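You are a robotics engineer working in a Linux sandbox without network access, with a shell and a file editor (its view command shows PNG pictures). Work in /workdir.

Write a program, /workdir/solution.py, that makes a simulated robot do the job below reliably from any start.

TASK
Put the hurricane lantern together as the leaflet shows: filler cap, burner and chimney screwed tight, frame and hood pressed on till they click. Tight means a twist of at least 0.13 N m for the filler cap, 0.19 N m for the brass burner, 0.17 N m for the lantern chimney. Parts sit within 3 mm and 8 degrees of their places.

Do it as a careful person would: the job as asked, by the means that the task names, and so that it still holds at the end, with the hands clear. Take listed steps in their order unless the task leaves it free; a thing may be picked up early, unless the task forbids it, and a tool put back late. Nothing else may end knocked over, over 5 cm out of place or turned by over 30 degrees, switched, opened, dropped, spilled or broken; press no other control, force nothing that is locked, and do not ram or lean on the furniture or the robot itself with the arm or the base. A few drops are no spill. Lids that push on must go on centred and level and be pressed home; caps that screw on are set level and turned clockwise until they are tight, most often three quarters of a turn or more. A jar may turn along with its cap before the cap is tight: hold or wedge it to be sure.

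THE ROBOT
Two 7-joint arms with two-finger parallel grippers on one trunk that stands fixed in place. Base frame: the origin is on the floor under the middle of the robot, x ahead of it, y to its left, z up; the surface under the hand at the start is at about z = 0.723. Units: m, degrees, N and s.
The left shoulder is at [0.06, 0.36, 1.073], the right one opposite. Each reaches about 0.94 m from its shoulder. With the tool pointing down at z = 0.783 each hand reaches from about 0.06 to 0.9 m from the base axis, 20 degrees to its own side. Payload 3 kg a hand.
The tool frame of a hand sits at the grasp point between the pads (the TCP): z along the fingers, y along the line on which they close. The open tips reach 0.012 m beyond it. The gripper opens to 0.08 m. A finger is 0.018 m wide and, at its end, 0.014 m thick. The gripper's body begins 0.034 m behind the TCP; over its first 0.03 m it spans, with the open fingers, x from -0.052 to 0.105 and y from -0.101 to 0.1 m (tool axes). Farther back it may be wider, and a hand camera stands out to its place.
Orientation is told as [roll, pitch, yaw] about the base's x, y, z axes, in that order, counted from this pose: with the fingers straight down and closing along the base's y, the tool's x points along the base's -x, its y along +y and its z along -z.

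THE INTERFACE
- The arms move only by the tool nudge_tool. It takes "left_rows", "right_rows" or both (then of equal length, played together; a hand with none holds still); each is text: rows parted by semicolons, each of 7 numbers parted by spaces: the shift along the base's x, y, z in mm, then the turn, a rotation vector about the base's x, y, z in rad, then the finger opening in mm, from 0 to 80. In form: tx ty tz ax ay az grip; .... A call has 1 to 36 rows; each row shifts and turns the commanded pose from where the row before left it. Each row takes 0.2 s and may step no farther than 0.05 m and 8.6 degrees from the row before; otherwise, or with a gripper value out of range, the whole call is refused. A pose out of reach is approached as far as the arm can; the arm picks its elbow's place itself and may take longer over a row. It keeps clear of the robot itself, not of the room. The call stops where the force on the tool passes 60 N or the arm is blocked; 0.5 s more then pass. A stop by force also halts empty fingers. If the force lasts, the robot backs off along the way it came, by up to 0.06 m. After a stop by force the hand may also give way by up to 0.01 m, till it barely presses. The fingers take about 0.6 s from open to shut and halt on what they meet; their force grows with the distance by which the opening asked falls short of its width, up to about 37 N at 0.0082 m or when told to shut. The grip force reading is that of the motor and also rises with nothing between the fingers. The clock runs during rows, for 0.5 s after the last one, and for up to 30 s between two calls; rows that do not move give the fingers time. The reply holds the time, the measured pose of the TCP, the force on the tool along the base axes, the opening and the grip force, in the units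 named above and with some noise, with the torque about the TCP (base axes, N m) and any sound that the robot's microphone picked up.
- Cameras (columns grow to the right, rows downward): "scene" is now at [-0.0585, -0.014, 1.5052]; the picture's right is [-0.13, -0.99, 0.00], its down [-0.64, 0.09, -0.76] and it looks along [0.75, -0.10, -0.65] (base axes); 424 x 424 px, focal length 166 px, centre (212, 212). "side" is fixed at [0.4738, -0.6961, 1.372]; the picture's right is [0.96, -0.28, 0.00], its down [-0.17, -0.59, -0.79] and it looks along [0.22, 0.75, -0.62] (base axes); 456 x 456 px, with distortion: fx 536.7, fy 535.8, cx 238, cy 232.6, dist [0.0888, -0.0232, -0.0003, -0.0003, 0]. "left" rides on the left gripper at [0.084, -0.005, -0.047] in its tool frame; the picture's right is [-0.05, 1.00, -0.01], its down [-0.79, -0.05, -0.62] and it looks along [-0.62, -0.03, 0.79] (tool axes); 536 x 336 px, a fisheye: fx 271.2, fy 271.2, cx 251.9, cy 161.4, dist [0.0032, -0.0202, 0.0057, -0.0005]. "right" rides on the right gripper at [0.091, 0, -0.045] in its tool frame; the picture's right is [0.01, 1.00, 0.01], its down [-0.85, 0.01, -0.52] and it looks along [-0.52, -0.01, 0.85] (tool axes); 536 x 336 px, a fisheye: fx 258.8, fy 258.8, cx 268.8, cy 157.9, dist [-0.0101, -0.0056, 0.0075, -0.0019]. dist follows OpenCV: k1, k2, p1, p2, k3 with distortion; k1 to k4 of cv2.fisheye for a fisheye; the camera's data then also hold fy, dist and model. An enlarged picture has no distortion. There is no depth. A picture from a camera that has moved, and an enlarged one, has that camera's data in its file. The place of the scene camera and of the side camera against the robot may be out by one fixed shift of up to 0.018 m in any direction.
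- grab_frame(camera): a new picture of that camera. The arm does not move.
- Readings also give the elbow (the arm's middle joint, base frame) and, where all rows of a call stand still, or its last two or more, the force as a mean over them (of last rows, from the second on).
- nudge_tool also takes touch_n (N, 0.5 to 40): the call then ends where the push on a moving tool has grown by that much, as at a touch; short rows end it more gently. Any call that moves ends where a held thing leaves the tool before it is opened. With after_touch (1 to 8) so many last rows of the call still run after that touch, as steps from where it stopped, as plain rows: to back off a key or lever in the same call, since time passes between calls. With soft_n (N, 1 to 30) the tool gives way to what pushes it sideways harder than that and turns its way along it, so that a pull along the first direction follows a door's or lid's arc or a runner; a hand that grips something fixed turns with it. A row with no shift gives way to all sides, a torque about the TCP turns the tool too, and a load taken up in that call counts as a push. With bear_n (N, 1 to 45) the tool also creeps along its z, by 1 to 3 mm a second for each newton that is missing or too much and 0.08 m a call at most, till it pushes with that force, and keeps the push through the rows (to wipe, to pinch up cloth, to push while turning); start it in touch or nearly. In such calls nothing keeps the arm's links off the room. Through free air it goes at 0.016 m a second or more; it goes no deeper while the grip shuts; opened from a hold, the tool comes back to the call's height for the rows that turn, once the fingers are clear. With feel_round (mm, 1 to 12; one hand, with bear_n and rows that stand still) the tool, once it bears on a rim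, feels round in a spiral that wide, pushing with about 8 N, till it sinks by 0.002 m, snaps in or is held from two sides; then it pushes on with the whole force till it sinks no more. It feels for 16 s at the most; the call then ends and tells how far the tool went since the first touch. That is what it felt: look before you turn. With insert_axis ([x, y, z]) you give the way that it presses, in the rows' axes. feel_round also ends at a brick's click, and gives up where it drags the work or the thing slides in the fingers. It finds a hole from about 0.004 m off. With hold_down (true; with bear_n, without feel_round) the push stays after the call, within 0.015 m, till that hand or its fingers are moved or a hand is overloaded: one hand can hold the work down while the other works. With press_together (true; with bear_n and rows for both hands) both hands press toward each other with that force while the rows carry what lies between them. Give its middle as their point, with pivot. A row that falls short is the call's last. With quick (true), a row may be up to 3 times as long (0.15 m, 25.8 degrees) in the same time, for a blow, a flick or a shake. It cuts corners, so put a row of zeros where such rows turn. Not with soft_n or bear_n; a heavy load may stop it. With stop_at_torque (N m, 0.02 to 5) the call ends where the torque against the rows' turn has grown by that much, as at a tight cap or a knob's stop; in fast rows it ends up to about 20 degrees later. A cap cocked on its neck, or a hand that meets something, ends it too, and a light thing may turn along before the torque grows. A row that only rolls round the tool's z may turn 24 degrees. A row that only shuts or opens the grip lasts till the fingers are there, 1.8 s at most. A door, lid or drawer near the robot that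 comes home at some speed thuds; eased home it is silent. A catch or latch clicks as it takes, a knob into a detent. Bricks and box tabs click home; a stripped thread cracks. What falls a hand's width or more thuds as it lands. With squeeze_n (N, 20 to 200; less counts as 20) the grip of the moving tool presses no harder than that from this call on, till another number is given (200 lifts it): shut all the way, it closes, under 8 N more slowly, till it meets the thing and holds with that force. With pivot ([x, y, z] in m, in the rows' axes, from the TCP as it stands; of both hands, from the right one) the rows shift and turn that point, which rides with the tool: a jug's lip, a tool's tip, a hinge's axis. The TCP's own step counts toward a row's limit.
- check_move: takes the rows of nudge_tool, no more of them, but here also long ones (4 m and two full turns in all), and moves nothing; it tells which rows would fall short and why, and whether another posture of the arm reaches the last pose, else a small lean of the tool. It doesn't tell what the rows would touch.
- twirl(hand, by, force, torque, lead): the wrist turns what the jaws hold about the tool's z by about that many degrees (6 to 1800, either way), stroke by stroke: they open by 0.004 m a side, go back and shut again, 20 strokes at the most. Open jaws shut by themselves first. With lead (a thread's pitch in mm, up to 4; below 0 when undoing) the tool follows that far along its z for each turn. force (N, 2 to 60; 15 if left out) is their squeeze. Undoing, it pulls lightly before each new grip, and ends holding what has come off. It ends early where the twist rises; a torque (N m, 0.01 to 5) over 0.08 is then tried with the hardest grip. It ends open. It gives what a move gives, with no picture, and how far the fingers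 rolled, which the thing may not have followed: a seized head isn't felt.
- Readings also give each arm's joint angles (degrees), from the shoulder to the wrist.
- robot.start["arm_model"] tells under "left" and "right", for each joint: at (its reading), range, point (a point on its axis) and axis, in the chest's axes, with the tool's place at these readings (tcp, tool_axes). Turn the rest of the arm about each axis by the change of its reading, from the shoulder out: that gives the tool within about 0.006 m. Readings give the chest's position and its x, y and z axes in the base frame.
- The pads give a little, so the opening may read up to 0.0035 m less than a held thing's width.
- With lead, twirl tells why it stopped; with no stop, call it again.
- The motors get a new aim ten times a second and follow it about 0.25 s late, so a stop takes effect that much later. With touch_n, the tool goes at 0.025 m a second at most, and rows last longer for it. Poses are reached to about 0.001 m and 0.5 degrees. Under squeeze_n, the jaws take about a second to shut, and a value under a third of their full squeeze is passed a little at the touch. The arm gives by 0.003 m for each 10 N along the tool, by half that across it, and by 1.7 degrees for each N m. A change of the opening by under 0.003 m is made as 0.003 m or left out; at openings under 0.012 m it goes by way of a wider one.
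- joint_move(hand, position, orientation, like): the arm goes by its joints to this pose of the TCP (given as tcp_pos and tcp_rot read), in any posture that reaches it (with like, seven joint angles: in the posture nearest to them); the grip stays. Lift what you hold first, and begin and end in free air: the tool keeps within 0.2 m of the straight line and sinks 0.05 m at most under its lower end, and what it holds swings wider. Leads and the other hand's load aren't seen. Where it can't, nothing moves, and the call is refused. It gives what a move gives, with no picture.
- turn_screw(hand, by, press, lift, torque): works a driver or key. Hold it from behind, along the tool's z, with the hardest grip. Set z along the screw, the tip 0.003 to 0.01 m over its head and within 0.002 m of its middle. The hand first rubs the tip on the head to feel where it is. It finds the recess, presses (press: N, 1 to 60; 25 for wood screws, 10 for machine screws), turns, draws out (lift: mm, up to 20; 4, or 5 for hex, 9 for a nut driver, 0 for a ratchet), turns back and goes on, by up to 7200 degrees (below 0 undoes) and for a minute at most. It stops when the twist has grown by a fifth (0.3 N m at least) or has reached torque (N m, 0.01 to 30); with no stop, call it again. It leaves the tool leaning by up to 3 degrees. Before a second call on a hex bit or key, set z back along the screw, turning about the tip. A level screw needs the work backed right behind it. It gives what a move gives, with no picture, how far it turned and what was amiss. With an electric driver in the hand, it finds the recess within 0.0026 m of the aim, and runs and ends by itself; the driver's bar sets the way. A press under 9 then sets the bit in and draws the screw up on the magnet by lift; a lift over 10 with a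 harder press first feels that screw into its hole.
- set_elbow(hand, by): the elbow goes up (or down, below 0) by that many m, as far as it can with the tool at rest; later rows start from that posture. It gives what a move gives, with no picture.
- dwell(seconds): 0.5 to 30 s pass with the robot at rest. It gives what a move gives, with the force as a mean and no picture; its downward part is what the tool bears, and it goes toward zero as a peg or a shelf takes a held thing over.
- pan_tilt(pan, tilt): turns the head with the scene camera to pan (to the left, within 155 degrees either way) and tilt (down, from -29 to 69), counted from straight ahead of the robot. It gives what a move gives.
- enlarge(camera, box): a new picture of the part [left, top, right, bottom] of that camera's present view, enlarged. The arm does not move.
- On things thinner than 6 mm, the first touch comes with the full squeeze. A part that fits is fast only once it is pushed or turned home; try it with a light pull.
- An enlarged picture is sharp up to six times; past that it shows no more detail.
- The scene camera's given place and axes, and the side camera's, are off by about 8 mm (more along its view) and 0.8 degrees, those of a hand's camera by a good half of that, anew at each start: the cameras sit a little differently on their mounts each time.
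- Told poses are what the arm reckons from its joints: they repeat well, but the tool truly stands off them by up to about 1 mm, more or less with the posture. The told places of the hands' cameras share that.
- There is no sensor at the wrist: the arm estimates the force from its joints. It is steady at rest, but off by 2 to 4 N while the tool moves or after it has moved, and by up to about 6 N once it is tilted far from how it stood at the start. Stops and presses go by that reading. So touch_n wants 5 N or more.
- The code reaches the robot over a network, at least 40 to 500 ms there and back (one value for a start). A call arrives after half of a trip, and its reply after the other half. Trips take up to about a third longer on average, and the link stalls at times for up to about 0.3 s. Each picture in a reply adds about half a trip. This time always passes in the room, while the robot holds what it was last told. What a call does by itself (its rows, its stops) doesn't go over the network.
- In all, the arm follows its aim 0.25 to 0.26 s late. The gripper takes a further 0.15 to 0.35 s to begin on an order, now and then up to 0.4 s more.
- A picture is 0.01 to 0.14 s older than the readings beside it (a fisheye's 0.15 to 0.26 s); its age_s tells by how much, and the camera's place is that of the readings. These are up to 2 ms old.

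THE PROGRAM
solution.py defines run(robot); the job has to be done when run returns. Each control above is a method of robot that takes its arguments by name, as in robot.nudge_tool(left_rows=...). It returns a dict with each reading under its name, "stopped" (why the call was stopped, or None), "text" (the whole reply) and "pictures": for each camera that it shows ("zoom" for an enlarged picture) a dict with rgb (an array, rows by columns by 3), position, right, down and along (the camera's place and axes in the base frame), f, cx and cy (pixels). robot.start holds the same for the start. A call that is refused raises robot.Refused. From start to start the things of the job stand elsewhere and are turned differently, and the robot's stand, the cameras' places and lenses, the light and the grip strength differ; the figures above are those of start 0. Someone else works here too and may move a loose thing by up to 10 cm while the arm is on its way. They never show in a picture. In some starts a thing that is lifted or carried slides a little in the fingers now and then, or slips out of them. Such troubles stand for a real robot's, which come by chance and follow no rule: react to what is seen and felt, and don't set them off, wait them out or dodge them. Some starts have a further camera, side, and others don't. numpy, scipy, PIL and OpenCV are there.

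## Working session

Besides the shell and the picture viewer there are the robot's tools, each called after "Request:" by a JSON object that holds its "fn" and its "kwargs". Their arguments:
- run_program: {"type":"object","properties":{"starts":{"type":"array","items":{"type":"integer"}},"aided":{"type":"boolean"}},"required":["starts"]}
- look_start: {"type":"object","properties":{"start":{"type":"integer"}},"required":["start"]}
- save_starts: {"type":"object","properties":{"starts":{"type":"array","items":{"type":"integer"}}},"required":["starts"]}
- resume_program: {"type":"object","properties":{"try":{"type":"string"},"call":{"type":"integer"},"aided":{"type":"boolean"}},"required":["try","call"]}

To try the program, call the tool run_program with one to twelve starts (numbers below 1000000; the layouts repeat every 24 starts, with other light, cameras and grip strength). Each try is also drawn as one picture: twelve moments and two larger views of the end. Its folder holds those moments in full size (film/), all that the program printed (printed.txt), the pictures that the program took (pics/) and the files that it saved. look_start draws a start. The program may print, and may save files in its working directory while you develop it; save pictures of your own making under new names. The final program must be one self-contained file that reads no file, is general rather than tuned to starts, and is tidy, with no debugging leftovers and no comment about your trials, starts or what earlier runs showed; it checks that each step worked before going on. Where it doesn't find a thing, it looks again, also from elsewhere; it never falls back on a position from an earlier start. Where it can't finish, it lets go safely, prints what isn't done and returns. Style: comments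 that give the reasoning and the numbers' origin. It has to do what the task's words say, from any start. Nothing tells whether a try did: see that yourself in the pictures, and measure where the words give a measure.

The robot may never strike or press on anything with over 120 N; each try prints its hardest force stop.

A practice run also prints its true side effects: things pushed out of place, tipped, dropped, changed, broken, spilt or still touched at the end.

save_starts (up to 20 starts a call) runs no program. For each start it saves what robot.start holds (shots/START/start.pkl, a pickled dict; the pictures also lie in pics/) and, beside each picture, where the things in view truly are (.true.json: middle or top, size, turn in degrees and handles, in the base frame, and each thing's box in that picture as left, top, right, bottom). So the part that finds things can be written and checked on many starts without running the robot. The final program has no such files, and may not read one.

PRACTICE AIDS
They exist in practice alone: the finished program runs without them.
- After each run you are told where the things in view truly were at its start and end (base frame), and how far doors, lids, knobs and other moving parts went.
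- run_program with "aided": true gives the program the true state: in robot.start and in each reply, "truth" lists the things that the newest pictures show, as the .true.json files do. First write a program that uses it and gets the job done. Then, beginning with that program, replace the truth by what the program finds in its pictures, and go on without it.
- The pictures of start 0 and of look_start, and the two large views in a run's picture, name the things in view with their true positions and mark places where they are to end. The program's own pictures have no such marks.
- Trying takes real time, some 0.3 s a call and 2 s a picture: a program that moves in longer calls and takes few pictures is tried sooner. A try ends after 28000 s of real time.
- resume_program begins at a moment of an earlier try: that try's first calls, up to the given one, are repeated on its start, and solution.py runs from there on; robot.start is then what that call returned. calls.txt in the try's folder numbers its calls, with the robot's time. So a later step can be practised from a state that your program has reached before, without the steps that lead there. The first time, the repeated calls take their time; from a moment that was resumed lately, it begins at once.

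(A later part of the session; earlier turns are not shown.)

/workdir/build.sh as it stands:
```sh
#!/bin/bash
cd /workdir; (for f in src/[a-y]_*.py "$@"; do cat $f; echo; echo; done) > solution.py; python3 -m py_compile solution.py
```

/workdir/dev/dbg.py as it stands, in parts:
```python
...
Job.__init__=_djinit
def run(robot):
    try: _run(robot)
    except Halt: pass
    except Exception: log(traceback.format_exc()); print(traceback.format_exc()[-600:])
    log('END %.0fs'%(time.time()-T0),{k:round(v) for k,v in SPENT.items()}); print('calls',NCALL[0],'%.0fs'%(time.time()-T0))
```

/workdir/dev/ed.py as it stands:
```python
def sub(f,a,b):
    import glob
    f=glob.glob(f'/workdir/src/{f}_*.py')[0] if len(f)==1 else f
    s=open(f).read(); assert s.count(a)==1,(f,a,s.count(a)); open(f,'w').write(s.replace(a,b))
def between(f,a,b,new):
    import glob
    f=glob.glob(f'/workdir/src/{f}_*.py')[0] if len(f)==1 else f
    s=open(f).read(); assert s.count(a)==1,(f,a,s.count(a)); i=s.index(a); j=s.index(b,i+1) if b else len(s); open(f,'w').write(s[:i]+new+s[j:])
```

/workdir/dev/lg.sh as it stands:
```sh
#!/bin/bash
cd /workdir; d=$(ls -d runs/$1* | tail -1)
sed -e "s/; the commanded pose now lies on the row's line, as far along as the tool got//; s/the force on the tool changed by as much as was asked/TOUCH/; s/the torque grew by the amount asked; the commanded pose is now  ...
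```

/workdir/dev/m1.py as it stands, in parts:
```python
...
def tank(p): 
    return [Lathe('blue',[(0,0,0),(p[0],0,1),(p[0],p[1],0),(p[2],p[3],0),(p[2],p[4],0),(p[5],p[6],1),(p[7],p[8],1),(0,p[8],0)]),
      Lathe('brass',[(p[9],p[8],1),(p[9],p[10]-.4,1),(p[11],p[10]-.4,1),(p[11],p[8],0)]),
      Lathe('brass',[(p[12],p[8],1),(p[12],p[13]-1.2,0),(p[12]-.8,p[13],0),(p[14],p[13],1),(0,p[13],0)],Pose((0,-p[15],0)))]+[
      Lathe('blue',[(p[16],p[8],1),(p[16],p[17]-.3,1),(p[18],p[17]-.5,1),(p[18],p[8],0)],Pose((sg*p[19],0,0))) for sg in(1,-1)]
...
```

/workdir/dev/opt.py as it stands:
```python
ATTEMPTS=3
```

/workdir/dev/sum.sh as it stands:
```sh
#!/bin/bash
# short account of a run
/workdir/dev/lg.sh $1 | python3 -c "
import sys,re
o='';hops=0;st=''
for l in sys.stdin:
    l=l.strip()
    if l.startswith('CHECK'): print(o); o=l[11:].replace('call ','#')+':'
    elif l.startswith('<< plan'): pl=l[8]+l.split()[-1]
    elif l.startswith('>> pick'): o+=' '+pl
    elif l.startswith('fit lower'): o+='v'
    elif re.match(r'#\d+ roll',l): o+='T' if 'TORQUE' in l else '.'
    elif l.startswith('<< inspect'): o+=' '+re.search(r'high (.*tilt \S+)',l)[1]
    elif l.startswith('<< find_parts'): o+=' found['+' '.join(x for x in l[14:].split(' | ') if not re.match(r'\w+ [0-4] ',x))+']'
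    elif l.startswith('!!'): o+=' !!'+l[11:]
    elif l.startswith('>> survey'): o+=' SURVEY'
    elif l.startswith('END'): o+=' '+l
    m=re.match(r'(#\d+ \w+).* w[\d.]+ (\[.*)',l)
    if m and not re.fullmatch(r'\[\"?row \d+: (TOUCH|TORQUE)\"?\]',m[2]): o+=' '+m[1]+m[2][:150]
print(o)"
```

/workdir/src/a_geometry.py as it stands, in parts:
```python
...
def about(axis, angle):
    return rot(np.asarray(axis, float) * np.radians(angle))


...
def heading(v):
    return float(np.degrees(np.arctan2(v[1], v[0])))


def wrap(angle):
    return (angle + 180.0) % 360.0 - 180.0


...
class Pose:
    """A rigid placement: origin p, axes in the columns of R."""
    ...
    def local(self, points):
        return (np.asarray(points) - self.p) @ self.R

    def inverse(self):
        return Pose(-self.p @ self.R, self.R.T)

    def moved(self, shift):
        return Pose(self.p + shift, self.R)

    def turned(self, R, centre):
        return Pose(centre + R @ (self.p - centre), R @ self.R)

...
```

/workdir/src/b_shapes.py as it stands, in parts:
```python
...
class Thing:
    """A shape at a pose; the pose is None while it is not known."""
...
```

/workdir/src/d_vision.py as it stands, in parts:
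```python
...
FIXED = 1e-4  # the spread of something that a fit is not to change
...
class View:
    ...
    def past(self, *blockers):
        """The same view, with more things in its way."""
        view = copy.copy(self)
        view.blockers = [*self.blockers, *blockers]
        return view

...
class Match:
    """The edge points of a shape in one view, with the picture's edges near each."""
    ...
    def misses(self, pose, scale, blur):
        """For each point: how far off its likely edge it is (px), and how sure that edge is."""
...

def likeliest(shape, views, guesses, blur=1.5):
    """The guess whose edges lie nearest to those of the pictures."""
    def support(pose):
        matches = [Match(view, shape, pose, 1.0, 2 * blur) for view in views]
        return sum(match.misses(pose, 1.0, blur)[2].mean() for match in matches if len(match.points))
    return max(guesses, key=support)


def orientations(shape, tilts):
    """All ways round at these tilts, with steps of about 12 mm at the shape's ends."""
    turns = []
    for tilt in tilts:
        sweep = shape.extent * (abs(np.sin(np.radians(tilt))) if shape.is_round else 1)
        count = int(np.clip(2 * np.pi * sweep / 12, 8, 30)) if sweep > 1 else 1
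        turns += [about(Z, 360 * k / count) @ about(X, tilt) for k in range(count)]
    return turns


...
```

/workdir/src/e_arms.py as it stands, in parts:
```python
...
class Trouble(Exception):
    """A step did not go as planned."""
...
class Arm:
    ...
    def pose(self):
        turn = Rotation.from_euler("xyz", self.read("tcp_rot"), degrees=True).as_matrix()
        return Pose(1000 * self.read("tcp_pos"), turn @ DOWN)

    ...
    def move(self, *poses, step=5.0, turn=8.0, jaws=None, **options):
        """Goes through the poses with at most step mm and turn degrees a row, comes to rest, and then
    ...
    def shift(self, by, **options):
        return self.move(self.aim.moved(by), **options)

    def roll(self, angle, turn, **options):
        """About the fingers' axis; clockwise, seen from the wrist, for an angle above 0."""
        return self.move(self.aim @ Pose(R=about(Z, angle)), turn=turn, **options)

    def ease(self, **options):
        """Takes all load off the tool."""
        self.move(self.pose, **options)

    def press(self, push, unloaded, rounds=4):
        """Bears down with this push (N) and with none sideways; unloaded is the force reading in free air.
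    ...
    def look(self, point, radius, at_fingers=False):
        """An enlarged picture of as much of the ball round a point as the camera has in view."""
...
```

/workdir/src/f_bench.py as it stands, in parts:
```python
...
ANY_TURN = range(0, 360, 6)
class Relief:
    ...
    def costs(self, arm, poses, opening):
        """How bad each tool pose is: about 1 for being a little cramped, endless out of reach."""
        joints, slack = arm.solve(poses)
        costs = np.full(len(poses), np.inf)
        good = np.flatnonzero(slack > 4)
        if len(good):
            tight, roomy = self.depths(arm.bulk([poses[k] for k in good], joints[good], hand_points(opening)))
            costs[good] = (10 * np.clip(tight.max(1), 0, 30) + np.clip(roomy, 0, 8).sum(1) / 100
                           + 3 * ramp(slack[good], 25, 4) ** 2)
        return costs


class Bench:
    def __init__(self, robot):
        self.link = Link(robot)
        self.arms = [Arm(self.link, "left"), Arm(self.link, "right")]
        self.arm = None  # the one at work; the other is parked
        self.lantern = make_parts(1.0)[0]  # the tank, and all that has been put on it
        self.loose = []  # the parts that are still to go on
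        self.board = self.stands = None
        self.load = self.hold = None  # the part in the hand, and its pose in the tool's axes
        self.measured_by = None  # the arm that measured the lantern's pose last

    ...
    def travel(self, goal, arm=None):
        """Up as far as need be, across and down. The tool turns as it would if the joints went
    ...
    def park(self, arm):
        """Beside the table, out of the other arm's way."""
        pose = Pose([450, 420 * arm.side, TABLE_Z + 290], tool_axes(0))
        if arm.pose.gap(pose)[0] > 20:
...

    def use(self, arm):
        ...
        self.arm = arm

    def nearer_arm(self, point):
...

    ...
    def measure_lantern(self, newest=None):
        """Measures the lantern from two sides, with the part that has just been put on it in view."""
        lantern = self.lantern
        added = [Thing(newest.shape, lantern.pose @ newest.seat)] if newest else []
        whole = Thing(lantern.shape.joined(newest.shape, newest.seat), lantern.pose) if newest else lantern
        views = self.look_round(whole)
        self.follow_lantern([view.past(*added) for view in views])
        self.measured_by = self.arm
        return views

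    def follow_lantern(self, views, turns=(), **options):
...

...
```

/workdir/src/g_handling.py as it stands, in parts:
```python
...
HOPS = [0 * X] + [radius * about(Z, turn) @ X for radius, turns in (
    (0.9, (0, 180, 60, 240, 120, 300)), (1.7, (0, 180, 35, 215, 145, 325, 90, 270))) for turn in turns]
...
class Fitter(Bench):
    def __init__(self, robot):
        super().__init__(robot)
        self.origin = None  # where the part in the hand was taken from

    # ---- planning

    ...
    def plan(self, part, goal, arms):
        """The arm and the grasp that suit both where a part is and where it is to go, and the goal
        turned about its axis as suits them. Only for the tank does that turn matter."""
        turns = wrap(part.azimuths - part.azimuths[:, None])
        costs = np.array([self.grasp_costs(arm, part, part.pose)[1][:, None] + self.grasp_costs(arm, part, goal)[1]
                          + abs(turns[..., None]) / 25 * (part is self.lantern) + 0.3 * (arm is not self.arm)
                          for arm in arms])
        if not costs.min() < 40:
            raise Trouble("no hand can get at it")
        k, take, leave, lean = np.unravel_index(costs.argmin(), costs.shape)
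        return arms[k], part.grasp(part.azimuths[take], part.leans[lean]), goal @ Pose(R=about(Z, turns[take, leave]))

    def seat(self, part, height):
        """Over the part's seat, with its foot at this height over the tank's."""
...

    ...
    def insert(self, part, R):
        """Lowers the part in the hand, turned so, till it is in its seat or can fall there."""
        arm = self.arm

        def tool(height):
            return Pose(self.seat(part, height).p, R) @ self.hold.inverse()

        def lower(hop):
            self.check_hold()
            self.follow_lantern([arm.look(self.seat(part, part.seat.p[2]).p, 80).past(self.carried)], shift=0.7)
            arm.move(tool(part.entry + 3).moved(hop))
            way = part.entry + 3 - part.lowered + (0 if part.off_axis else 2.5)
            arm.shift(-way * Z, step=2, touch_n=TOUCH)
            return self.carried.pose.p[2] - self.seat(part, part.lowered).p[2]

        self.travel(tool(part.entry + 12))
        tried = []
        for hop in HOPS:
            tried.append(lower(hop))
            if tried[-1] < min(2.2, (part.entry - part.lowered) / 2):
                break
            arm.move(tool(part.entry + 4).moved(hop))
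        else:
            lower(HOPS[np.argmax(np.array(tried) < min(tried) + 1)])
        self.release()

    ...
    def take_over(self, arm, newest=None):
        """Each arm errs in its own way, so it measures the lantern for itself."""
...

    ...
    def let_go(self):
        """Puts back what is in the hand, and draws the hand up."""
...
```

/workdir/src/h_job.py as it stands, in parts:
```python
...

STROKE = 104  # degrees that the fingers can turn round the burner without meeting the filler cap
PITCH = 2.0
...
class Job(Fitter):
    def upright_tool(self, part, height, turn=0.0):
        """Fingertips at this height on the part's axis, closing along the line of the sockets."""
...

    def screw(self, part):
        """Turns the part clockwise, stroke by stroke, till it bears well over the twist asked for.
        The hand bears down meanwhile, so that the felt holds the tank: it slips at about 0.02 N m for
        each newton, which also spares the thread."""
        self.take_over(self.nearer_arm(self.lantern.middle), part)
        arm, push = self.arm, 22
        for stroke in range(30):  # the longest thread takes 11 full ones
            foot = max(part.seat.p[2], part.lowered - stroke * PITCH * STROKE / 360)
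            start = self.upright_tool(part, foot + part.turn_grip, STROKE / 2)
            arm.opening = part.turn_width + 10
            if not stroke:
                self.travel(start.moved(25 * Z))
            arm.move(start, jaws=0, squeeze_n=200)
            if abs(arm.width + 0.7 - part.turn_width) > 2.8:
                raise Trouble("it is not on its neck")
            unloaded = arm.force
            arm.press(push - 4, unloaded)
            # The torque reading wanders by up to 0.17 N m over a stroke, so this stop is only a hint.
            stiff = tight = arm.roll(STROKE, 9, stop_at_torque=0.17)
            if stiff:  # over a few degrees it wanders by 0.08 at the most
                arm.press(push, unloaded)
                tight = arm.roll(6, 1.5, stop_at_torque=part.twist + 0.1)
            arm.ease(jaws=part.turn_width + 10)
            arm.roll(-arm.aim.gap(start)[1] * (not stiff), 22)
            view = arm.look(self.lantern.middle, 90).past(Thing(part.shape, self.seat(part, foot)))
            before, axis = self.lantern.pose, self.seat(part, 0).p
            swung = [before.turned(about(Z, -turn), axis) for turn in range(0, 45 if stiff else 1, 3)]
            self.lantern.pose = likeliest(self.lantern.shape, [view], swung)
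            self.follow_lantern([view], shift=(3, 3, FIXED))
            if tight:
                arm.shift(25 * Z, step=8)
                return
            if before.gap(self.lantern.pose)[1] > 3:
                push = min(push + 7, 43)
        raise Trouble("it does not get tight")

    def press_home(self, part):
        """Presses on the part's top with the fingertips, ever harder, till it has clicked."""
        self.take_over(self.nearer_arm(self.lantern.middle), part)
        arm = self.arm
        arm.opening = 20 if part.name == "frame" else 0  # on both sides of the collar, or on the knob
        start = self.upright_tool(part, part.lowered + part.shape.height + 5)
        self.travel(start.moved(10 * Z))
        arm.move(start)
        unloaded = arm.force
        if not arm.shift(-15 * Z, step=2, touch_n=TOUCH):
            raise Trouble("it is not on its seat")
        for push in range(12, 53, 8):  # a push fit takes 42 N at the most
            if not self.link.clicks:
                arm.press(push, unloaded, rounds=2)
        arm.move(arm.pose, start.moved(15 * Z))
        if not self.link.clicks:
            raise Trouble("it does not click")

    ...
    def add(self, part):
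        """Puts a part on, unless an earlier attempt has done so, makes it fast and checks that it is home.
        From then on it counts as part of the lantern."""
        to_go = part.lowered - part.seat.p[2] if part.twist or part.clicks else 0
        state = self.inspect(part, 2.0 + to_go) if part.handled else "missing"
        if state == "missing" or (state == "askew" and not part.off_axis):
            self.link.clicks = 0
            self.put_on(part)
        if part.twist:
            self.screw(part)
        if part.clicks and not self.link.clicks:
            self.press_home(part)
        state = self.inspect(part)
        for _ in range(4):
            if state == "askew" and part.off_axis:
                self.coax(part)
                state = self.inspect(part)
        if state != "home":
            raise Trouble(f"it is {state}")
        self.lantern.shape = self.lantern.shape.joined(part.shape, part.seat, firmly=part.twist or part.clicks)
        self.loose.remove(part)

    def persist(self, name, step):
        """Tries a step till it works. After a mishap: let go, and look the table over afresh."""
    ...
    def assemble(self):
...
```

```bash
cd /workdir/dev; python3 - <<'E'
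from ed import *
between('d','def likeliest','def orientations','''def likeliest(shape, views, guesses, blur=1.5):
    """The guess with the most edge points near edges of the pictures, beyond the 0.3 that chance gives."""
    def evidence(pose):
        matches = [Match(view, shape, pose, 1.0, 2 * blur) for view in views]
        return sum((match.misses(pose, 1.0, blur)[2] - 0.3).sum() for match in matches if len(match.points))
    return max(guesses, key=evidence)


''')
sub('f','self.follow_lantern([view.past(*added) for view in views])','self.follow_lantern([view.past(*added) for view in views], ANY_TURN)')
sub('f','costs[good] = (10 * np.clip','costs[good] = (25 * np.clip')
sub('g','if not costs.min() < 40:','if not costs.min() < 100:')
between('h','    def screw','    def press_home','''    def screw(self, part):
        """Turns the part clockwise, stroke by stroke, till it bears well over the twist asked for.
        The hand bears down meanwhile, so that the felt holds the tank. That slips at 0.015 to 0.02 N m
        for each newton, which also spares the thread."""
        self.take_over(self.nearer_arm(self.lantern.middle), part)
        arm, push, slipped = self.arm, 25, False
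        for stroke in range(36):  # the longest thread takes 13 full ones
            foot = max(part.seat.p[2], part.lowered - stroke * PITCH * STROKE / 360)
            start = self.upright_tool(part, foot + part.turn_grip, STROKE / 2)
            arm.opening = part.turn_width + 10
            if slipped or not stroke:
                self.travel(start.moved(25 * Z))
            arm.move(start, turn=22, jaws=0, squeeze_n=200)
            if abs(arm.width + 0.7 - part.turn_width) > 2.8:
                raise Trouble("it is not on its neck")
            unloaded = arm.force
            arm.press(push, unloaded)
            # The torque reading wanders by up to 0.3 N m over a stroke, so this stop is only a hint.
            tight = slipped or arm.roll(STROKE, 9, stop_at_torque=0.24)
            for _ in range(2):  # over a few degrees it wanders by 0.08 at the most
                if tight:
                    arm.press(push, unloaded)
                    tight = arm.roll(6, 1.5, stop_at_torque=part.twist + 0.1)
            arm.ease(jaws=part.turn_width + 10)
            slipped = self.follow_swing(Thing(part.shape, self.seat(part, foot))) > 3
            if tight or slipped:
                arm.shift(25 * Z, step=8)
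            if tight:
                return
            if slipped:
                push = min(push + 6, 43)
                self.measure_lantern(part)
        raise Trouble("it does not get tight")

    def follow_swing(self, turned):
        """Finds how far the lantern has gone round, clockwise, with a part that was turned on it."""
        view = self.arm.look(self.lantern.middle, 90).past(turned)
        before = self.lantern.pose
        swung = [before.turned(about(Z, -turn), turned.pose.p) for turn in range(-9, STROKE + 9, 3)]
        self.lantern.pose = likeliest(self.lantern.shape, [view], swung)
        self.follow_lantern([view], shift=(3, 3, FIXED))
        return wrap(heading(before.R[:, 0]) - heading(self.lantern.pose.R[:, 0]))

''')
E
grep -n "turn=8.0" ../src/e_arms.py
```

```text
162:    def move(self, *poses, step=5.0, turn=8.0, jaws=None, **options):
```

```bash
cd /workdir/dev; python3 - <<'E'
from ed import *
sub('h','''            arm.move(start, turn=22, jaws=0, squeeze_n=200)
''','''            back = heading(start.R.T @ arm.aim.R[:, 0])
            arm.move(start @ Pose(R=about(Z, back)), start, turn=22, jaws=0, squeeze_n=200)
''')
sub('h','STROKE / 2)','STROKE / 2 + 4)')
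sub('h','STROKE = 104','STROKE = 100')
sub('g','''        self.origin = None  # where the part in the hand was taken from
''','''        self.origin = None  # where the part in the hand was taken from
        self.stray = 0 * X  # how far off the lantern's axis the next part's mate has come to rest
''')
sub('g','''return Pose(self.seat(part, height).p, R) @ self.hold.inverse()''','''return Pose(self.seat(part, height)(self.stray), R) @ self.hold.inverse()''')
sub('g','''        else:
            lower(HOPS''','''        else:
            if not (part.twist or part.off_axis):  # these may yet drop in as they are turned or let go
                raise Trouble("it does not go in")
            lower(HOPS''')
sub('h','''        self.loose.remove(part)
''','''        self.loose.remove(part)
        self.stray = self.lantern.pose.local(part.middle) * [1, 1, 0] * (part.name in ("cone", "plate", "globe"))
''')
between('h','def run(robot)',None,'''def run(robot):
    job = Job(robot)
    try:
        job.assemble()
        print("The lantern is together.")
    except Trouble:
        print("Not put on:", ", ".join(part.name for part in job.loose) or "any part")
    for _ in range(3):
        try:
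            job.let_go()
            return job.use(None)
        except Trouble as trouble:
            print(f"drawing the hands back: {trouble}")
''')
sub('f','''        self.arm = None  # the one at work; the other is parked''','''        self.arm = self.arms[0]  # the one at work; the other is parked''')
sub('h','return job.use(None)','return job.park(job.arm)')
E
cd ..; ./build.sh dev/dbg.py dev/opt.py; (for i in $(seq 120); do free -m | sed -n 2p; pgrep -c python; sleep 30; done > /tmp/mem.txt 2>&1 &)
```

```text
(no output)
```

Request:
{"fn": "run_program", "kwargs": {"starts": [0,1,2,5,7,9,11,12,13,22], "aided": true}}

```text
start 0: the program ran to its end; ended at 1216 s after 586 calls; force stops 0; side effects: none; picture: runs/026_start0/film.png
truly, at the start (base frame, m): lantern tank middle [0.787, -0.013, 0.752], turned 20.0 degrees; wick holder middle [0.911, 0.139, 0.755], turned -23.0 degrees; burner cone middle [0.774, 0.088, 0.753], turned -47.0 degrees; globe plate middle [0.838, 0.209, 0.745], turned 110.0 degrees; glass globe middle [0.828, -0.172, 0.765], turned -132.0 degrees; wire guard middle [0.811, -0.286, 0.752], turned -138.0 degrees; filler cap middle [0.613, 0.128, 0.73], turned -158.0 degrees; brass burner middle [0.699, 0.157, 0.744], turned 106.0 degrees; lantern frame middle [0.657, -0.25, 0.748], turned -167.0 degrees; lantern chimney middle [0.668, -0.115, 0.745], turned -79.0 degrees; lantern hood middle [0.538, -0.065, 0.737], turned 80.0 degrees; teal pile middle [0.806, 0.44, 0.773], turned -94.0 degrees; folded baby t-shirt middle [0.812, 0.438, 0.753], turned -93.0 degrees; folded baby t-shirt middle [0.808, 0.44, 0.733], turned -95.0 degrees; yellow baby t-shirt middle [0.747, -0.502, 0.759], its own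 corners (two of the hem, then the upper outer ends) [[0.711, -0.519, 0.733], [0.701, -0.454, 0.728], [0.71, -0.439, 0.728], [0.808, -0.556, 0.728]], the middle of its top edge [0.738, -0.465, 0.76], 21% lying open
truly, at the end (base frame, m): lantern tank middle [0.717, 0.004, 0.752], turned -95.0 degrees; wick holder middle [0.716, 0.004, 0.781], turned -27.0 degrees; burner cone middle [0.717, 0.005, 0.785], turned -52.0 degrees; globe plate middle [0.716, 0.005, 0.789], turned 41.0 degrees; glass globe middle [0.716, 0.005, 0.823], turned -124.0 degrees; wire guard middle [0.716, 0.005, 0.811], turned -134.0 degrees; filler cap middle [0.677, 0.007, 0.768], turned -151.0 degrees; brass burner middle [0.717, 0.004, 0.776], turned -109.0 degrees; lantern frame middle [0.717, 0.004, 0.818], turned 86.0 degrees; lantern chimney middle [0.717, 0.004, 0.883], turned 21.0 degrees; lantern hood middle [0.717, 0.004, 0.906], turned 90.0 degrees; yellow baby t-shirt middle [0.747, -0.502, 0.759], its own corners (two of the hem, then the upper outer ends) [[0.711, -0.519, 0.733], [0.701, -0.454, 0.728], [0.71, -0.439, 0.728], [0.808, -0.556, 0.728]], the middle of its top edge [0.738, -0.465, 0.76], 21% lying open; pink washing basket middle [0.741, -0.496, 0.752], turned -94.0 degrees; teal pile middle [0.806, 0.44, 0.773], turned -94.0 degrees; folded baby t-shirt middle [0.812, 0.438, 0.753], turned -93.0 degrees
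cone: it has been moved
The lantern is together.
calls 586 2037s

start 1: the program ran to its end; ended at 1505 s after 635 calls; force stops 0; side effects: none; picture: runs/026_start1/film.png
truly, at the start (base frame, m): lantern tank middle [0.758, 0.114, 0.755], turned 7.0 degrees; wick holder middle [0.906, 0.195, 0.751], turned 102.0 degrees; burner cone middle [0.661, -0.057, 0.756], turned -21.0 degrees; globe plate middle [0.811, 0.291, 0.747], turned -124.0 degrees; glass globe middle [0.79, -0.117, 0.767], turned -166.0 degrees; wire guard middle [0.823, -0.241, 0.755], turned 140.0 degrees; filler cap middle [0.571, 0.005, 0.733], turned -23.0 degrees; brass burner middle [0.729, 0.235, 0.747], turned -83.0 degrees; lantern frame middle [0.666, -0.227, 0.749], turned 118.0 degrees; lantern chimney middle [0.878, 0.15, 0.748], turned -127.0 degrees; lantern hood middle [0.559, -0.09, 0.74], turned 47.0 degrees; teal pile middle [0.796, 0.501, 0.776], turned -92.0 degrees; folded baby t-shirt middle [0.803, 0.499, 0.756], turned -92.0 degrees; yellow baby t-shirt middle [0.763, -0.442, 0.762], its own corners (two of the hem, then the upper outer ends) [[0.728, -0.46, 0.736], [0.716, -0.396, 0.731], [0.724, -0.38, 0.73], [0.826, -0.495, 0.731]], the middle of its top edge [0.753, -0.406, 0.763], 21% lying open; grey felt board middle [0.753, 0.034, 0.747], turned -93.0 degrees; folded baby t-shirt middle [0.799, 0.501, 0.736], turned -93.0 degrees
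truly, at the end (base frame, m): lantern tank middle [0.681, 0.031, 0.755], turned -114.0 degrees; wick holder middle [0.68, 0.031, 0.784], turned 109.0 degrees; burner cone middle [0.681, 0.031, 0.787], turned -61.0 degrees; globe plate middle [0.68, 0.031, 0.792], turned -149.0 degrees; glass globe middle [0.68, 0.031, 0.825], turned -143.0 degrees; wire guard middle [0.68, 0.031, 0.813], turned 159.0 degrees; filler cap middle [0.644, 0.047, 0.771], turned -57.0 degrees; brass burner middle [0.681, 0.031, 0.779], turned -114.0 degrees; lantern frame middle [0.681, 0.031, 0.82], turned 66.0 degrees; lantern chimney middle [0.681, 0.031, 0.885], turned -59.0 degrees; lantern hood middle [0.681, 0.031, 0.907], turned 69.0 degrees; yellow baby t-shirt middle [0.763, -0.442, 0.762], its own corners (two of the hem, then the upper outer ends) [[0.728, -0.46, 0.736], [0.716, -0.396, 0.731], [0.724, -0.38, 0.73], [0.826, -0.495, 0.731]], the middle of its top edge [0.753, -0.406, 0.763], 21% lying open; pink washing basket middle [0.758, -0.437, 0.754], turned -93.0 degrees; teal pile middle [0.796, 0.501, 0.776], turned -92.0 degrees; folded baby t-shirt middle [0.803, 0.499, 0.756], turned -92.0 degrees
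chimney: it is not in the fingers as it should be
chimney: it is not in the fingers as it should be
The lantern is together.
calls 635 2376s

start 2: the program ran to its end; ended at 1268 s after 594 calls; force stops 0; side effects: none; picture: runs/026_start2/film.png
truly, at the start (base frame, m): lantern tank middle [0.779, -0.032, 0.755], turned -110.0 degrees; wick holder middle [0.908, 0.241, 0.758], turned 54.0 degrees; burner cone middle [0.644, -0.146, 0.756], turned 4.0 degrees; globe plate middle [0.834, 0.271, 0.747], turned -9.0 degrees; glass globe middle [0.838, -0.177, 0.768], turned 140.0 degrees; wire guard middle [0.827, -0.293, 0.755], turned -89.0 degrees; filler cap middle [0.766, 0.166, 0.738], turned -120.0 degrees; brass burner middle [0.652, 0.21, 0.746], turned -114.0 degrees; lantern frame middle [0.689, -0.231, 0.75], turned 27.0 degrees; lantern chimney middle [0.733, 0.303, 0.747], turned 0.0 degrees; lantern hood middle [0.605, 0.078, 0.742], turned 138.0 degrees; yellow baby t-shirt middle [0.779, -0.482, 0.76], its own corners (two of the hem, then the upper outer ends) [[0.745, -0.501, 0.734], [0.733, -0.436, 0.729], [0.741, -0.421, 0.728], [0.842, -0.535, 0.728]], the middle of its top edge [0.77, -0.446, 0.761], 21% lying open; pink washing basket middle [0.774, -0.477, 0.756], turned -93.0 degrees; teal pile middle [0.816, 0.461, 0.773], turned -93.0 degrees; grey felt board middle [0.771, -0.006, 0.747], turned -93.0 degrees
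truly, at the end (base frame, m): lantern tank middle [0.69, 0.015, 0.755], turned -82.0 degrees; wick holder middle [0.69, 0.015, 0.786], turned 32.0 degrees; burner cone middle [0.69, 0.015, 0.79], turned 11.0 degrees; globe plate middle [0.69, 0.015, 0.795], turned -50.0 degrees; glass globe middle [0.69, 0.015, 0.831], turned 149.0 degrees; wire guard middle [0.69, 0.015, 0.818], turned -96.0 degrees; filler cap middle [0.647, 0.009, 0.772], turned 78.0 degrees; brass burner middle [0.69, 0.015, 0.78], turned -60.0 degrees; lantern frame middle [0.69, 0.015, 0.825], turned 98.0 degrees; lantern chimney middle [0.69, 0.015, 0.895], turned 112.0 degrees; lantern hood middle [0.69, 0.015, 0.919], turned 135.0 degrees; yellow baby t-shirt middle [0.779, -0.482, 0.76], its own corners (two of the hem, then the upper outer ends) [[0.745, -0.501, 0.734], [0.733, -0.436, 0.729], [0.741, -0.421, 0.728], [0.842, -0.535, 0.728]], the middle of its top edge [0.77, -0.446, 0.761], 21% lying open; pink washing basket middle [0.774, -0.477, 0.756], turned -93.0 degrees; teal pile middle [0.816, 0.461, 0.773], turned -93.0 degrees
guard: it has been moved
The lantern is together.
calls 594 1931s

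start 5: the program ran to its end; ended at 1090 s after 529 calls; force stops 0; side effects: none; picture: runs/026_start5/film.png
truly, at the start (base frame, m): lantern tank middle [0.766, 0.124, 0.755], turned -115.0 degrees; wick holder middle [0.671, 0.381, 0.758], turned 117.0 degrees; burner cone middle [0.652, 0.075, 0.756], turned 10.0 degrees; globe plate middle [0.77, 0.381, 0.748], turned 18.0 degrees; glass globe middle [0.807, -0.072, 0.768], turned 116.0 degrees; wire guard middle [0.888, -0.169, 0.754], turned 179.0 degrees; filler cap middle [0.696, 0.253, 0.74], turned -109.0 degrees; brass burner middle [0.549, 0.182, 0.741], turned -53.0 degrees; lantern frame middle [0.659, -0.064, 0.751], turned 168.0 degrees; lantern chimney middle [0.81, 0.208, 0.748], turned -77.0 degrees; lantern hood middle [0.542, 0.026, 0.74], turned -73.0 degrees; grey felt board middle [0.732, 0.119, 0.748], turned -88.0 degrees; yellow baby t-shirt middle [0.779, -0.355, 0.762], its own corners (two of the hem, then the upper outer ends) [[0.746, -0.376, 0.737], [0.729, -0.313, 0.731], [0.735, -0.296, 0.731], [0.846, -0.403, 0.731]], the middle of its top edge [0.766, -0.319, 0.764], 21% lying open; pink washing basket middle [0.773, -0.35, 0.755], turned -88.0 degrees
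truly, at the end (base frame, m): lantern tank middle [0.657, 0.172, 0.755], turned -75.0 degrees; wick holder middle [0.656, 0.172, 0.784], turned 73.0 degrees; burner cone middle [0.656, 0.173, 0.788], turned 40.0 degrees; globe plate middle [0.656, 0.173, 0.793], turned 3.0 degrees; glass globe middle [0.656, 0.173, 0.827], turned 130.0 degrees; wire guard middle [0.656, 0.173, 0.815], turned -157.0 degrees; filler cap middle [0.618, 0.162, 0.771], turned -13.0 degrees; brass burner middle [0.657, 0.172, 0.779], turned -50.0 degrees; lantern frame middle [0.657, 0.172, 0.821], turned 105.0 degrees; lantern chimney middle [0.657, 0.172, 0.886], turned 95.0 degrees; lantern hood middle [0.657, 0.172, 0.909], turned -57.0 degrees; teal pile middle [0.739, 0.588, 0.776], turned -88.0 degrees; yellow baby t-shirt middle [0.779, -0.355, 0.762], its own corners (two of the hem, then the upper outer ends) [[0.746, -0.376, 0.737], [0.729, -0.313, 0.731], [0.735, -0.296, 0.731], [0.846, -0.403, 0.731]], the middle of its top edge [0.766, -0.319, 0.764], 21% lying open; folded baby t-shirt middle [0.746, 0.586, 0.756], turned -87.0 degrees; pink washing basket middle [0.773, -0.35, 0.755], turned -88.0 degrees; folded baby t-shirt middle [0.741, 0.588, 0.736], turned -89.0 degrees
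hood: it has been moved
The lantern is together.
calls 529 1591s

start 7: the program ran to its end; ended at 1300 s after 553 calls; force stops 0; side effects: none; picture: runs/026_start7/film.png
truly, at the start (base frame, m): lantern tank middle [0.808, 0.106, 0.757], turned -28.0 degrees; wick holder middle [0.773, 0.379, 0.76], turned -134.0 degrees; burner cone middle [0.691, 0.036, 0.758], turned 153.0 degrees; globe plate middle [0.842, 0.358, 0.749], turned -73.0 degrees; glass globe middle [0.825, -0.028, 0.77], turned -127.0 degrees; wire guard middle [0.881, -0.15, 0.757], turned -79.0 degrees; filler cap middle [0.762, 0.234, 0.74], turned -32.0 degrees; brass burner middle [0.673, 0.246, 0.748], turned -122.0 degrees; lantern frame middle [0.679, -0.141, 0.749], turned 80.0 degrees; lantern chimney middle [0.818, 0.254, 0.749], turned 48.0 degrees; lantern hood middle [0.608, 0.043, 0.74], turned 161.0 degrees; grey felt board middle [0.796, 0.082, 0.749], turned -89.0 degrees; teal pile middle [0.813, 0.551, 0.776], turned -89.0 degrees; yellow baby t-shirt middle [0.832, -0.393, 0.762], its own corners (two of the hem, then the upper outer ends) [[0.798, -0.413, 0.737], [0.782, -0.35, 0.731], [0.79, -0.334, 0.731], [0.898, -0.442, 0.731]], the middle of its top edge [0.82, -0.357, 0.764], 21% lying open; folded baby t-shirt middle [0.82, 0.549, 0.756], turned -89.0 degrees; pink washing basket middle [0.826, -0.388, 0.757], turned -89.0 degrees
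truly, at the end (base frame, m): lantern tank middle [0.7, 0.103, 0.757], turned -120.0 degrees; wick holder middle [0.699, 0.102, 0.787], turned -149.0 degrees; burner cone middle [0.7, 0.103, 0.791], turned 90.0 degrees; globe plate middle [0.699, 0.103, 0.796], turned -104.0 degrees; glass globe middle [0.699, 0.103, 0.832], turned -126.0 degrees; wire guard middle [0.699, 0.104, 0.819], turned -76.0 degrees; filler cap middle [0.663, 0.124, 0.775], turned -137.0 degrees; brass burner middle [0.7, 0.103, 0.782], turned -169.0 degrees; lantern frame middle [0.7, 0.103, 0.826], turned 60.0 degrees; lantern chimney middle [0.7, 0.103, 0.895], turned -143.0 degrees; lantern hood middle [0.7, 0.103, 0.919], turned 116.0 degrees
The lantern is together.
calls 553 2061s

start 9: the program ran to its end; ended at 1202 s after 592 calls; force stops 0; side effects: none; picture: runs/026_start9/film.png
truly, at the start (base frame, m): lantern tank middle [0.785, -0.011, 0.746], turned -84.0 degrees; wick holder middle [0.765, 0.099, 0.749], turned 95.0 degrees; burner cone middle [0.872, 0.13, 0.747], turned 174.0 degrees; globe plate middle [0.829, 0.255, 0.739], turned 72.0 degrees; glass globe middle [0.809, -0.172, 0.759], turned 102.0 degrees; wire guard middle [0.783, -0.29, 0.747], turned 82.0 degrees; filler cap middle [0.637, -0.006, 0.73], turned 124.0 degrees; brass burner middle [0.568, -0.039, 0.732], turned -61.0 degrees; lantern frame middle [0.597, -0.234, 0.739], turned -127.0 degrees; lantern chimney middle [0.633, -0.086, 0.739], turned -57.0 degrees; lantern hood middle [0.566, 0.14, 0.731], turned -24.0 degrees; teal pile middle [0.81, 0.453, 0.767], turned -96.0 degrees; folded baby t-shirt middle [0.817, 0.451, 0.747], turned -95.0 degrees;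 grey felt board middle [0.752, 0.003, 0.739], turned -97.0 degrees; folded baby t-shirt middle [0.813, 0.453, 0.727], turned -97.0 degrees
truly, at the end (base frame, m): lantern tank middle [0.732, 0.04, 0.746], turned -105.0 degrees; wick holder middle [0.732, 0.04, 0.775], turned 70.0 degrees; burner cone middle [0.733, 0.039, 0.779], turned 138.0 degrees; globe plate middle [0.733, 0.039, 0.783], turned 33.0 degrees; glass globe middle [0.733, 0.039, 0.817], turned 109.0 degrees; wire guard middle [0.733, 0.039, 0.805], turned 82.0 degrees; filler cap middle [0.694, 0.05, 0.762], turned 127.0 degrees; brass burner middle [0.732, 0.04, 0.77], turned 80.0 degrees; lantern frame middle [0.732, 0.04, 0.812], turned 75.0 degrees; lantern chimney middle [0.732, 0.04, 0.877], turned 20.0 degrees; lantern hood middle [0.732, 0.04, 0.899], turned -25.0 degrees; yellow baby t-shirt middle [0.72, -0.486, 0.753], its own corners (two of the hem, then the upper outer ends) [[0.685, -0.502, 0.728], [0.676, -0.438, 0.722], [0.685, -0.422, 0.722], [0.78, -0.543, 0.722]], the middle of its top edge [0.713, -0.449, 0.755], 21% lying open; pink washing basket middle [0.715, -0.481, 0.745], turned -96.0 degrees; teal pile middle [0.81, 0.453, 0.767], turned -96.0 degrees
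The lantern is together.
calls 592 2104s

start 11: the program ran to its end; ended at 1034 s after 463 calls; force stops 0; side effects: none; picture: runs/026_start11/film.png
truly, at the start (base frame, m): lantern tank middle [0.812, 0.167, 0.745], turned -115.0 degrees; wick holder middle [0.563, 0.438, 0.742], turned 54.0 degrees; burner cone middle [0.707, 0.353, 0.746], turned -19.0 degrees; globe plate middle [0.761, 0.449, 0.738], turned -10.0 degrees; glass globe middle [0.644, 0.083, 0.758], turned -93.0 degrees; wire guard middle [0.84, -0.066, 0.746], turned 158.0 degrees; filler cap middle [0.561, 0.376, 0.723], turned 139.0 degrees; brass burner middle [0.551, 0.099, 0.731], turned -169.0 degrees; lantern frame middle [0.684, -0.104, 0.741], turned 71.0 degrees; lantern chimney middle [0.667, 0.018, 0.738], turned 80.0 degrees; lantern hood middle [0.625, 0.261, 0.736], turned -148.0 degrees; grey felt board middle [0.728, 0.187, 0.738], turned -87.0 degrees
truly, at the end (base frame, m): lantern tank middle [0.751, 0.163, 0.745], turned -78.0 degrees; wick holder middle [0.752, 0.164, 0.774], turned 6.0 degrees; burner cone middle [0.752, 0.163, 0.778], turned -51.0 degrees; globe plate middle [0.753, 0.163, 0.782], turned -41.0 degrees; glass globe middle [0.753, 0.163, 0.816], turned -82.0 degrees; wire guard middle [0.753, 0.163, 0.804], turned -158.0 degrees; filler cap middle [0.712, 0.155, 0.761], turned 116.0 degrees; brass burner middle [0.751, 0.163, 0.769], turned -38.0 degrees; lantern frame middle [0.69, -0.102, 0.741], turned 71.0 degrees; lantern chimney middle [0.667, 0.018, 0.738], turned 80.0 degrees; lantern hood middle [0.625, 0.261, 0.736], turned -148.0 degrees; teal pile middle [0.726, 0.656, 0.766], turned -87.0 degrees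; yellow baby t-shirt middle [0.782, -0.286, 0.752], its own corners (two of the hem, then the upper outer ends) [[0.75, -0.308, 0.727], [0.731, -0.245, 0.721], [0.738, -0.228, 0.721], [0.85, -0.333, 0.721]], the middle of its top edge [0.769, -0.251, 0.753], 21% lying open
frame: the lantern is not where it was seen
frame: the lantern is not where it was seen
frame: the lantern is not where it was seen
Not put on: frame, chimney, hood
calls 463 1326s

start 12: the program ran to its end; ended at 1054 s after 553 calls; force stops 0; side effects: none; picture: runs/026_start12/film.png
truly, at the start (base frame, m): lantern tank middle [0.796, 0.241, 0.753], turned -39.0 degrees; wick holder middle [0.675, 0.435, 0.755], turned -44.0 degrees; burner cone middle [0.706, 0.061, 0.754], turned -52.0 degrees; globe plate middle [0.768, 0.48, 0.745], turned 173.0 degrees; glass globe middle [0.849, 0.108, 0.766], turned -33.0 degrees; wire guard middle [0.862, -0.041, 0.753], turned 123.0 degrees; filler cap middle [0.563, 0.296, 0.729], turned 142.0 degrees; brass burner middle [0.601, 0.367, 0.744], turned -116.0 degrees; lantern frame middle [0.699, -0.051, 0.748], turned 147.0 degrees; lantern chimney middle [0.722, 0.386, 0.745], turned -4.0 degrees; lantern hood middle [0.624, 0.215, 0.743], turned 165.0 degrees; yellow baby t-shirt middle [0.827, -0.27, 0.758], its own corners (two of the hem, then the upper outer ends) [[0.795, -0.293, 0.732], [0.774, -0.231, 0.727], [0.779, -0.214, 0.726], [0.897, -0.312, 0.727]], the middle of its top edge [0.812, -0.235, 0.759], 21% lying open; pink washing basket middle [0.821, -0.265, 0.752], turned -84.0 degrees
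truly, at the end (base frame, m): lantern tank middle [0.683, 0.109, 0.753], turned 169.0 degrees; wick holder middle [0.683, 0.109, 0.783], turned -70.0 degrees; burner cone middle [0.682, 0.109, 0.787], turned 2.0 degrees; globe plate middle [0.681, 0.109, 0.792], turned 141.0 degrees; glass globe middle [0.682, 0.109, 0.828], turned -45.0 degrees; wire guard middle [0.681, 0.109, 0.815], turned 121.0 degrees; filler cap middle [0.691, 0.15, 0.771], turned -31.0 degrees; brass burner middle [0.683, 0.109, 0.778], turned 39.0 degrees; lantern frame middle [0.701, -0.056, 0.748], turned 146.0 degrees; lantern chimney middle [0.722, 0.386, 0.745], turned -4.0 degrees; lantern hood middle [0.623, 0.215, 0.743], turned 165.0 degrees; teal pile middle [0.721, 0.668, 0.772], turned -84.0 degrees
cap: it is askew
frame: no hand can get at it
frame: the lantern is not where it was seen
frame: the lantern is not where it was seen
Not put on: frame, chimney, hood
calls 553 1638s

start 13: the program ran to its end; ended at 678 s after 338 calls; force stops 0; side effects: none; picture: runs/026_start13/film.png
truly, at the start (base frame, m): lantern tank middle [0.836, 0.153, 0.749], turned 177.0 degrees; wick holder middle [0.766, 0.45, 0.737], turned 163.0 degrees; burner cone middle [0.595, 0.369, 0.75], turned 157.0 degrees; globe plate middle [0.784, 0.36, 0.742], turned -96.0 degrees; glass globe middle [0.888, -0.061, 0.763], turned -84.0 degrees; wire guard middle [0.84, -0.207, 0.75], turned -45.0 degrees; filler cap middle [0.62, 0.214, 0.733], turned -63.0 degrees; brass burner middle [0.682, 0.246, 0.741], turned -48.0 degrees; lantern frame middle [0.722, -0.159, 0.747], turned 90.0 degrees; lantern chimney middle [0.662, -0.018, 0.742], turned 5.0 degrees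; lantern hood middle [0.664, 0.108, 0.74], turned -140.0 degrees; yellow baby t-shirt middle [0.844, -0.39, 0.755], its own corners (two of the hem, then the upper outer ends) [[0.813, -0.413, 0.729], [0.791, -0.351, 0.724], [0.797, -0.335, 0.723], [0.915, -0.433, 0.724]], the middle of its top edge [0.829, -0.355, 0.756], 21% lying open; teal pile middle [0.737, 0.548, 0.768], turned -84.0 degrees; pink washing basket middle [0.838, -0.385, 0.749], turned -84.0 degrees; folded baby t-shirt middle [0.744, 0.547, 0.748], turned -83.0 degrees; folded baby t-shirt middle [0.739, 0.548, 0.728], turned -85.0 degrees
truly, at the end (base frame, m): lantern tank middle [0.781, 0.166, 0.749], turned -76.0 degrees; wick holder middle [0.765, 0.455, 0.724], turned -174.0 degrees; burner cone middle [0.595, 0.369, 0.75], turned 157.0 degrees; globe plate middle [0.784, 0.36, 0.742], turned -96.0 degrees; glass globe middle [0.888, -0.061, 0.763], turned -84.0 degrees; wire guard middle [0.84, -0.207, 0.75], turned -45.0 degrees; filler cap middle [0.74, 0.156, 0.766], turned -34.0 degrees; brass burner middle [0.781, 0.166, 0.775], turned -31.0 degrees; lantern frame middle [0.722, -0.159, 0.747], turned 90.0 degrees; lantern chimney middle [0.662, -0.018, 0.742], turned 5.0 degrees; lantern hood middle [0.664, 0.108, 0.74], turned -140.0 degrees; teal pile middle [0.736, 0.549, 0.768], turned -86.0 degrees; folded baby t-shirt middle [0.733, 0.601, 0.748], turned -74.0 degrees; folded baby t-shirt middle [0.73, 0.599, 0.728], turned -75.0 degrees
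wick: it has been moved
wick: no hand can get at it
wick: no hand can get at it
Not put on: wick, cone, plate, globe, guard, frame, chimney, hood
calls 338 1611s

start 22: the program ran to its end; ended at 1095 s after 560 calls; force stops 0; side effects: none; picture: runs/026_start22/film.png
truly, at the start (base frame, m): lantern tank middle [0.808, 0.155, 0.759], turned 84.0 degrees; wick holder middle [0.768, 0.295, 0.762], turned 149.0 degrees; burner cone middle [0.585, 0.438, 0.757], turned -19.0 degrees; globe plate middle [0.785, 0.411, 0.752], turned -141.0 degrees; glass globe middle [0.778, 0.006, 0.772], turned -137.0 degrees; wire guard middle [0.814, -0.148, 0.759], turned 145.0 degrees; filler cap middle [0.621, 0.244, 0.743], turned -73.0 degrees; brass burner middle [0.703, 0.314, 0.751], turned -116.0 degrees; lantern frame middle [0.679, -0.101, 0.755], turned -64.0 degrees; lantern chimney middle [0.664, 0.055, 0.752], turned 88.0 degrees; lantern hood middle [0.528, 0.224, 0.744], turned 130.0 degrees; grey felt board middle [0.747, 0.151, 0.752], turned -88.0 degrees
truly, at the end (base frame, m): lantern tank middle [0.7, 0.153, 0.759], turned -90.0 degrees; wick holder middle [0.7, 0.153, 0.788], turned 119.0 degrees; burner cone middle [0.7, 0.153, 0.791], turned -20.0 degrees; globe plate middle [0.7, 0.153, 0.796], turned -163.0 degrees; glass globe middle [0.7, 0.152, 0.83], turned -121.0 degrees; wire guard middle [0.7, 0.153, 0.818], turned -141.0 degrees; filler cap middle [0.66, 0.153, 0.776], turned -115.0 degrees; brass burner middle [0.7, 0.153, 0.783], turned 103.0 degrees; lantern frame middle [0.7, 0.153, 0.824], turned 90.0 degrees; lantern chimney middle [0.7, 0.153, 0.889], turned -177.0 degrees; lantern hood middle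 [0.7, 0.153, 0.911], turned 130.0 degrees; teal pile middle [0.753, 0.62, 0.78], turned -88.0 degrees; yellow baby t-shirt middle [0.795, -0.323, 0.766], its own corners (two of the hem, then the upper outer ends) [[0.762, -0.344, 0.741], [0.744, -0.281, 0.736], [0.751, -0.265, 0.735], [0.862, -0.37, 0.735]], the middle of its top edge [0.782, -0.287, 0.768], 21% lying open; pink washing basket middle [0.789, -0.318, 0.76], turned -88.0 degrees; folded baby t-shirt middle [0.76, 0.618, 0.76], turned -87.0 degrees
The lantern is together.
calls 560 1875s
```

```bash
cd /workdir; grep Mem /tmp/mem.txt | awk '{print $3}' | sort -n | tail -1; for s in 0 1 2 5 7 9 11 12 13 22; do echo "== $s"; dev/sum.sh 026_start$s | sed -e 's/ off \[[^]]*\] tilt [0-2]\.[0-9]//g; s/ home//; s/#[0-9]* press\[heard: snap\]/snap/; s/END.*//' | grep -v "^\w* #[0-9]*: [lr]-\?[0-9]*v\( snap\)\? *$" | grep . | cut -c1-520; done
```

```text
2995
== 0
tank #1: found[] l20
cap #58: l0v.......T.T.TT
burner #149: l0vvv.......T..T.TTT
cone #284: l0 !!pick it has been moved T:cone [828, 37, 753] y-46 t0 z[729, 777] SURVEY found[] l20v
chimney #450: l0vv..........TTT
== 1
tank #1: found[] l10
cap #64: l0v.......TT.TT
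burner #150: l0v..T...T.....T..T.TTT
wick #277: l60 !!pick it has been moved T:wick [765, 455, 724] y-174 t85 z[712, 736] SURVEY found[] !!plan no hand can get at it T:wick [765, 455, 724] y-174 t85 z[712, 736] SURVEY found[] !!plan no hand can get at it T:wick [765, 455, 724] y-174 t85 z[712, 736] 
== 2
tank #1: found[] l0
cap #64: l0vT.....TTT
burner #133: l0v.........T...TTT
globe #301: l10vvvvv
chimney #407: r10v.....T.T.T....TTT
== 5
tank #1: found[] l0
cap #64: l0v......TTT
burner #128: l0v........T...T.TTT
chimney #384: l0v.........TTT
hood #464: l0 !!pick it has been moved T:hood [564, 6, 740] y-72 t0 z[726, 754] SURVEY found[] l0v snap 
== 7
tank #1: found[] l10
cap #64: l0v.T.....TT.TT
burner #162: l0v.T...........TTT
chimney #432: l0v.........TTT
== 9
tank #1: found[] r10
cap #63: r0v...T.....TT
burner #152: l0vT...T......T.TTT
globe #318: r0vv
chimney #409: l0vvvvvvvvvvvv..........TTT
hood #563: l0v #584 press_home[heard: snap, "row 6: TOUCH"] 
== 11
tank #1: found[] l0
cap #64: l0v.......TTT
burner #133: l0v..T........TTT
frame #342: r72v !!insert the lantern is not where it was seen T:frame [752, 162, 836] y102 t0 z[779, 893] SURVEY found[] missing off [-116.4 -247.9 -27.6] tilt 73.9 r72v !!insert the lantern is not where it was seen T:frame [751, 164, 837] y102 t0 z[780, 894] SURVEY found[] missing off [-115.8 -246.2 -28.] tilt 74.4 r72v !!insert the lantern is not where it was seen T:frame [752, 163, 838] y101 t0 z[781, 895] 
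== 12
tank #1: found[] l0
cap #64: l0vT...TT askew SURVEY found[cap none]...T.TT home
burner #209: l0v.T..T.T..T.....TTT
frame #438: !!plan no hand can get at it T:frame [697, -58, 748] y145 t74 z[699, 796] SURVEY found[] l85v !!insert the lantern is not where it was seen T:frame [680, 111, 849] y-11 t1 z[788, 911] SURVEY found[] missing off [-17.8 -212. -28.4] tilt 74.7 l85v !!insert the lantern is not where it was seen T:frame [682, 104, 849] y-11 t3 z[786, 911] 
== 13
tank #1: found[] l10
cap #64: l0v.......TT.TT
burner #150: l0v..T...T.....T..T.TTT
wick #277: l60 !!pick it has been moved T:wick [765, 455, 724] y-174 t85 z[712, 736] SURVEY found[] !!plan no hand can get at it T:wick [765, 455, 724] y-174 t85 z[712, 736] SURVEY found[] !!plan no hand can get at it T:wick [765, 455, 724] y-174 t85 z[712, 736] 
== 22
tank #1: found[] l0
cap #64: l0vT.....TTT
burner #133: l0v.........T...TTT
globe #301: l10vvvvv
chimney #407: r10v.....T.T.T....TTT
```

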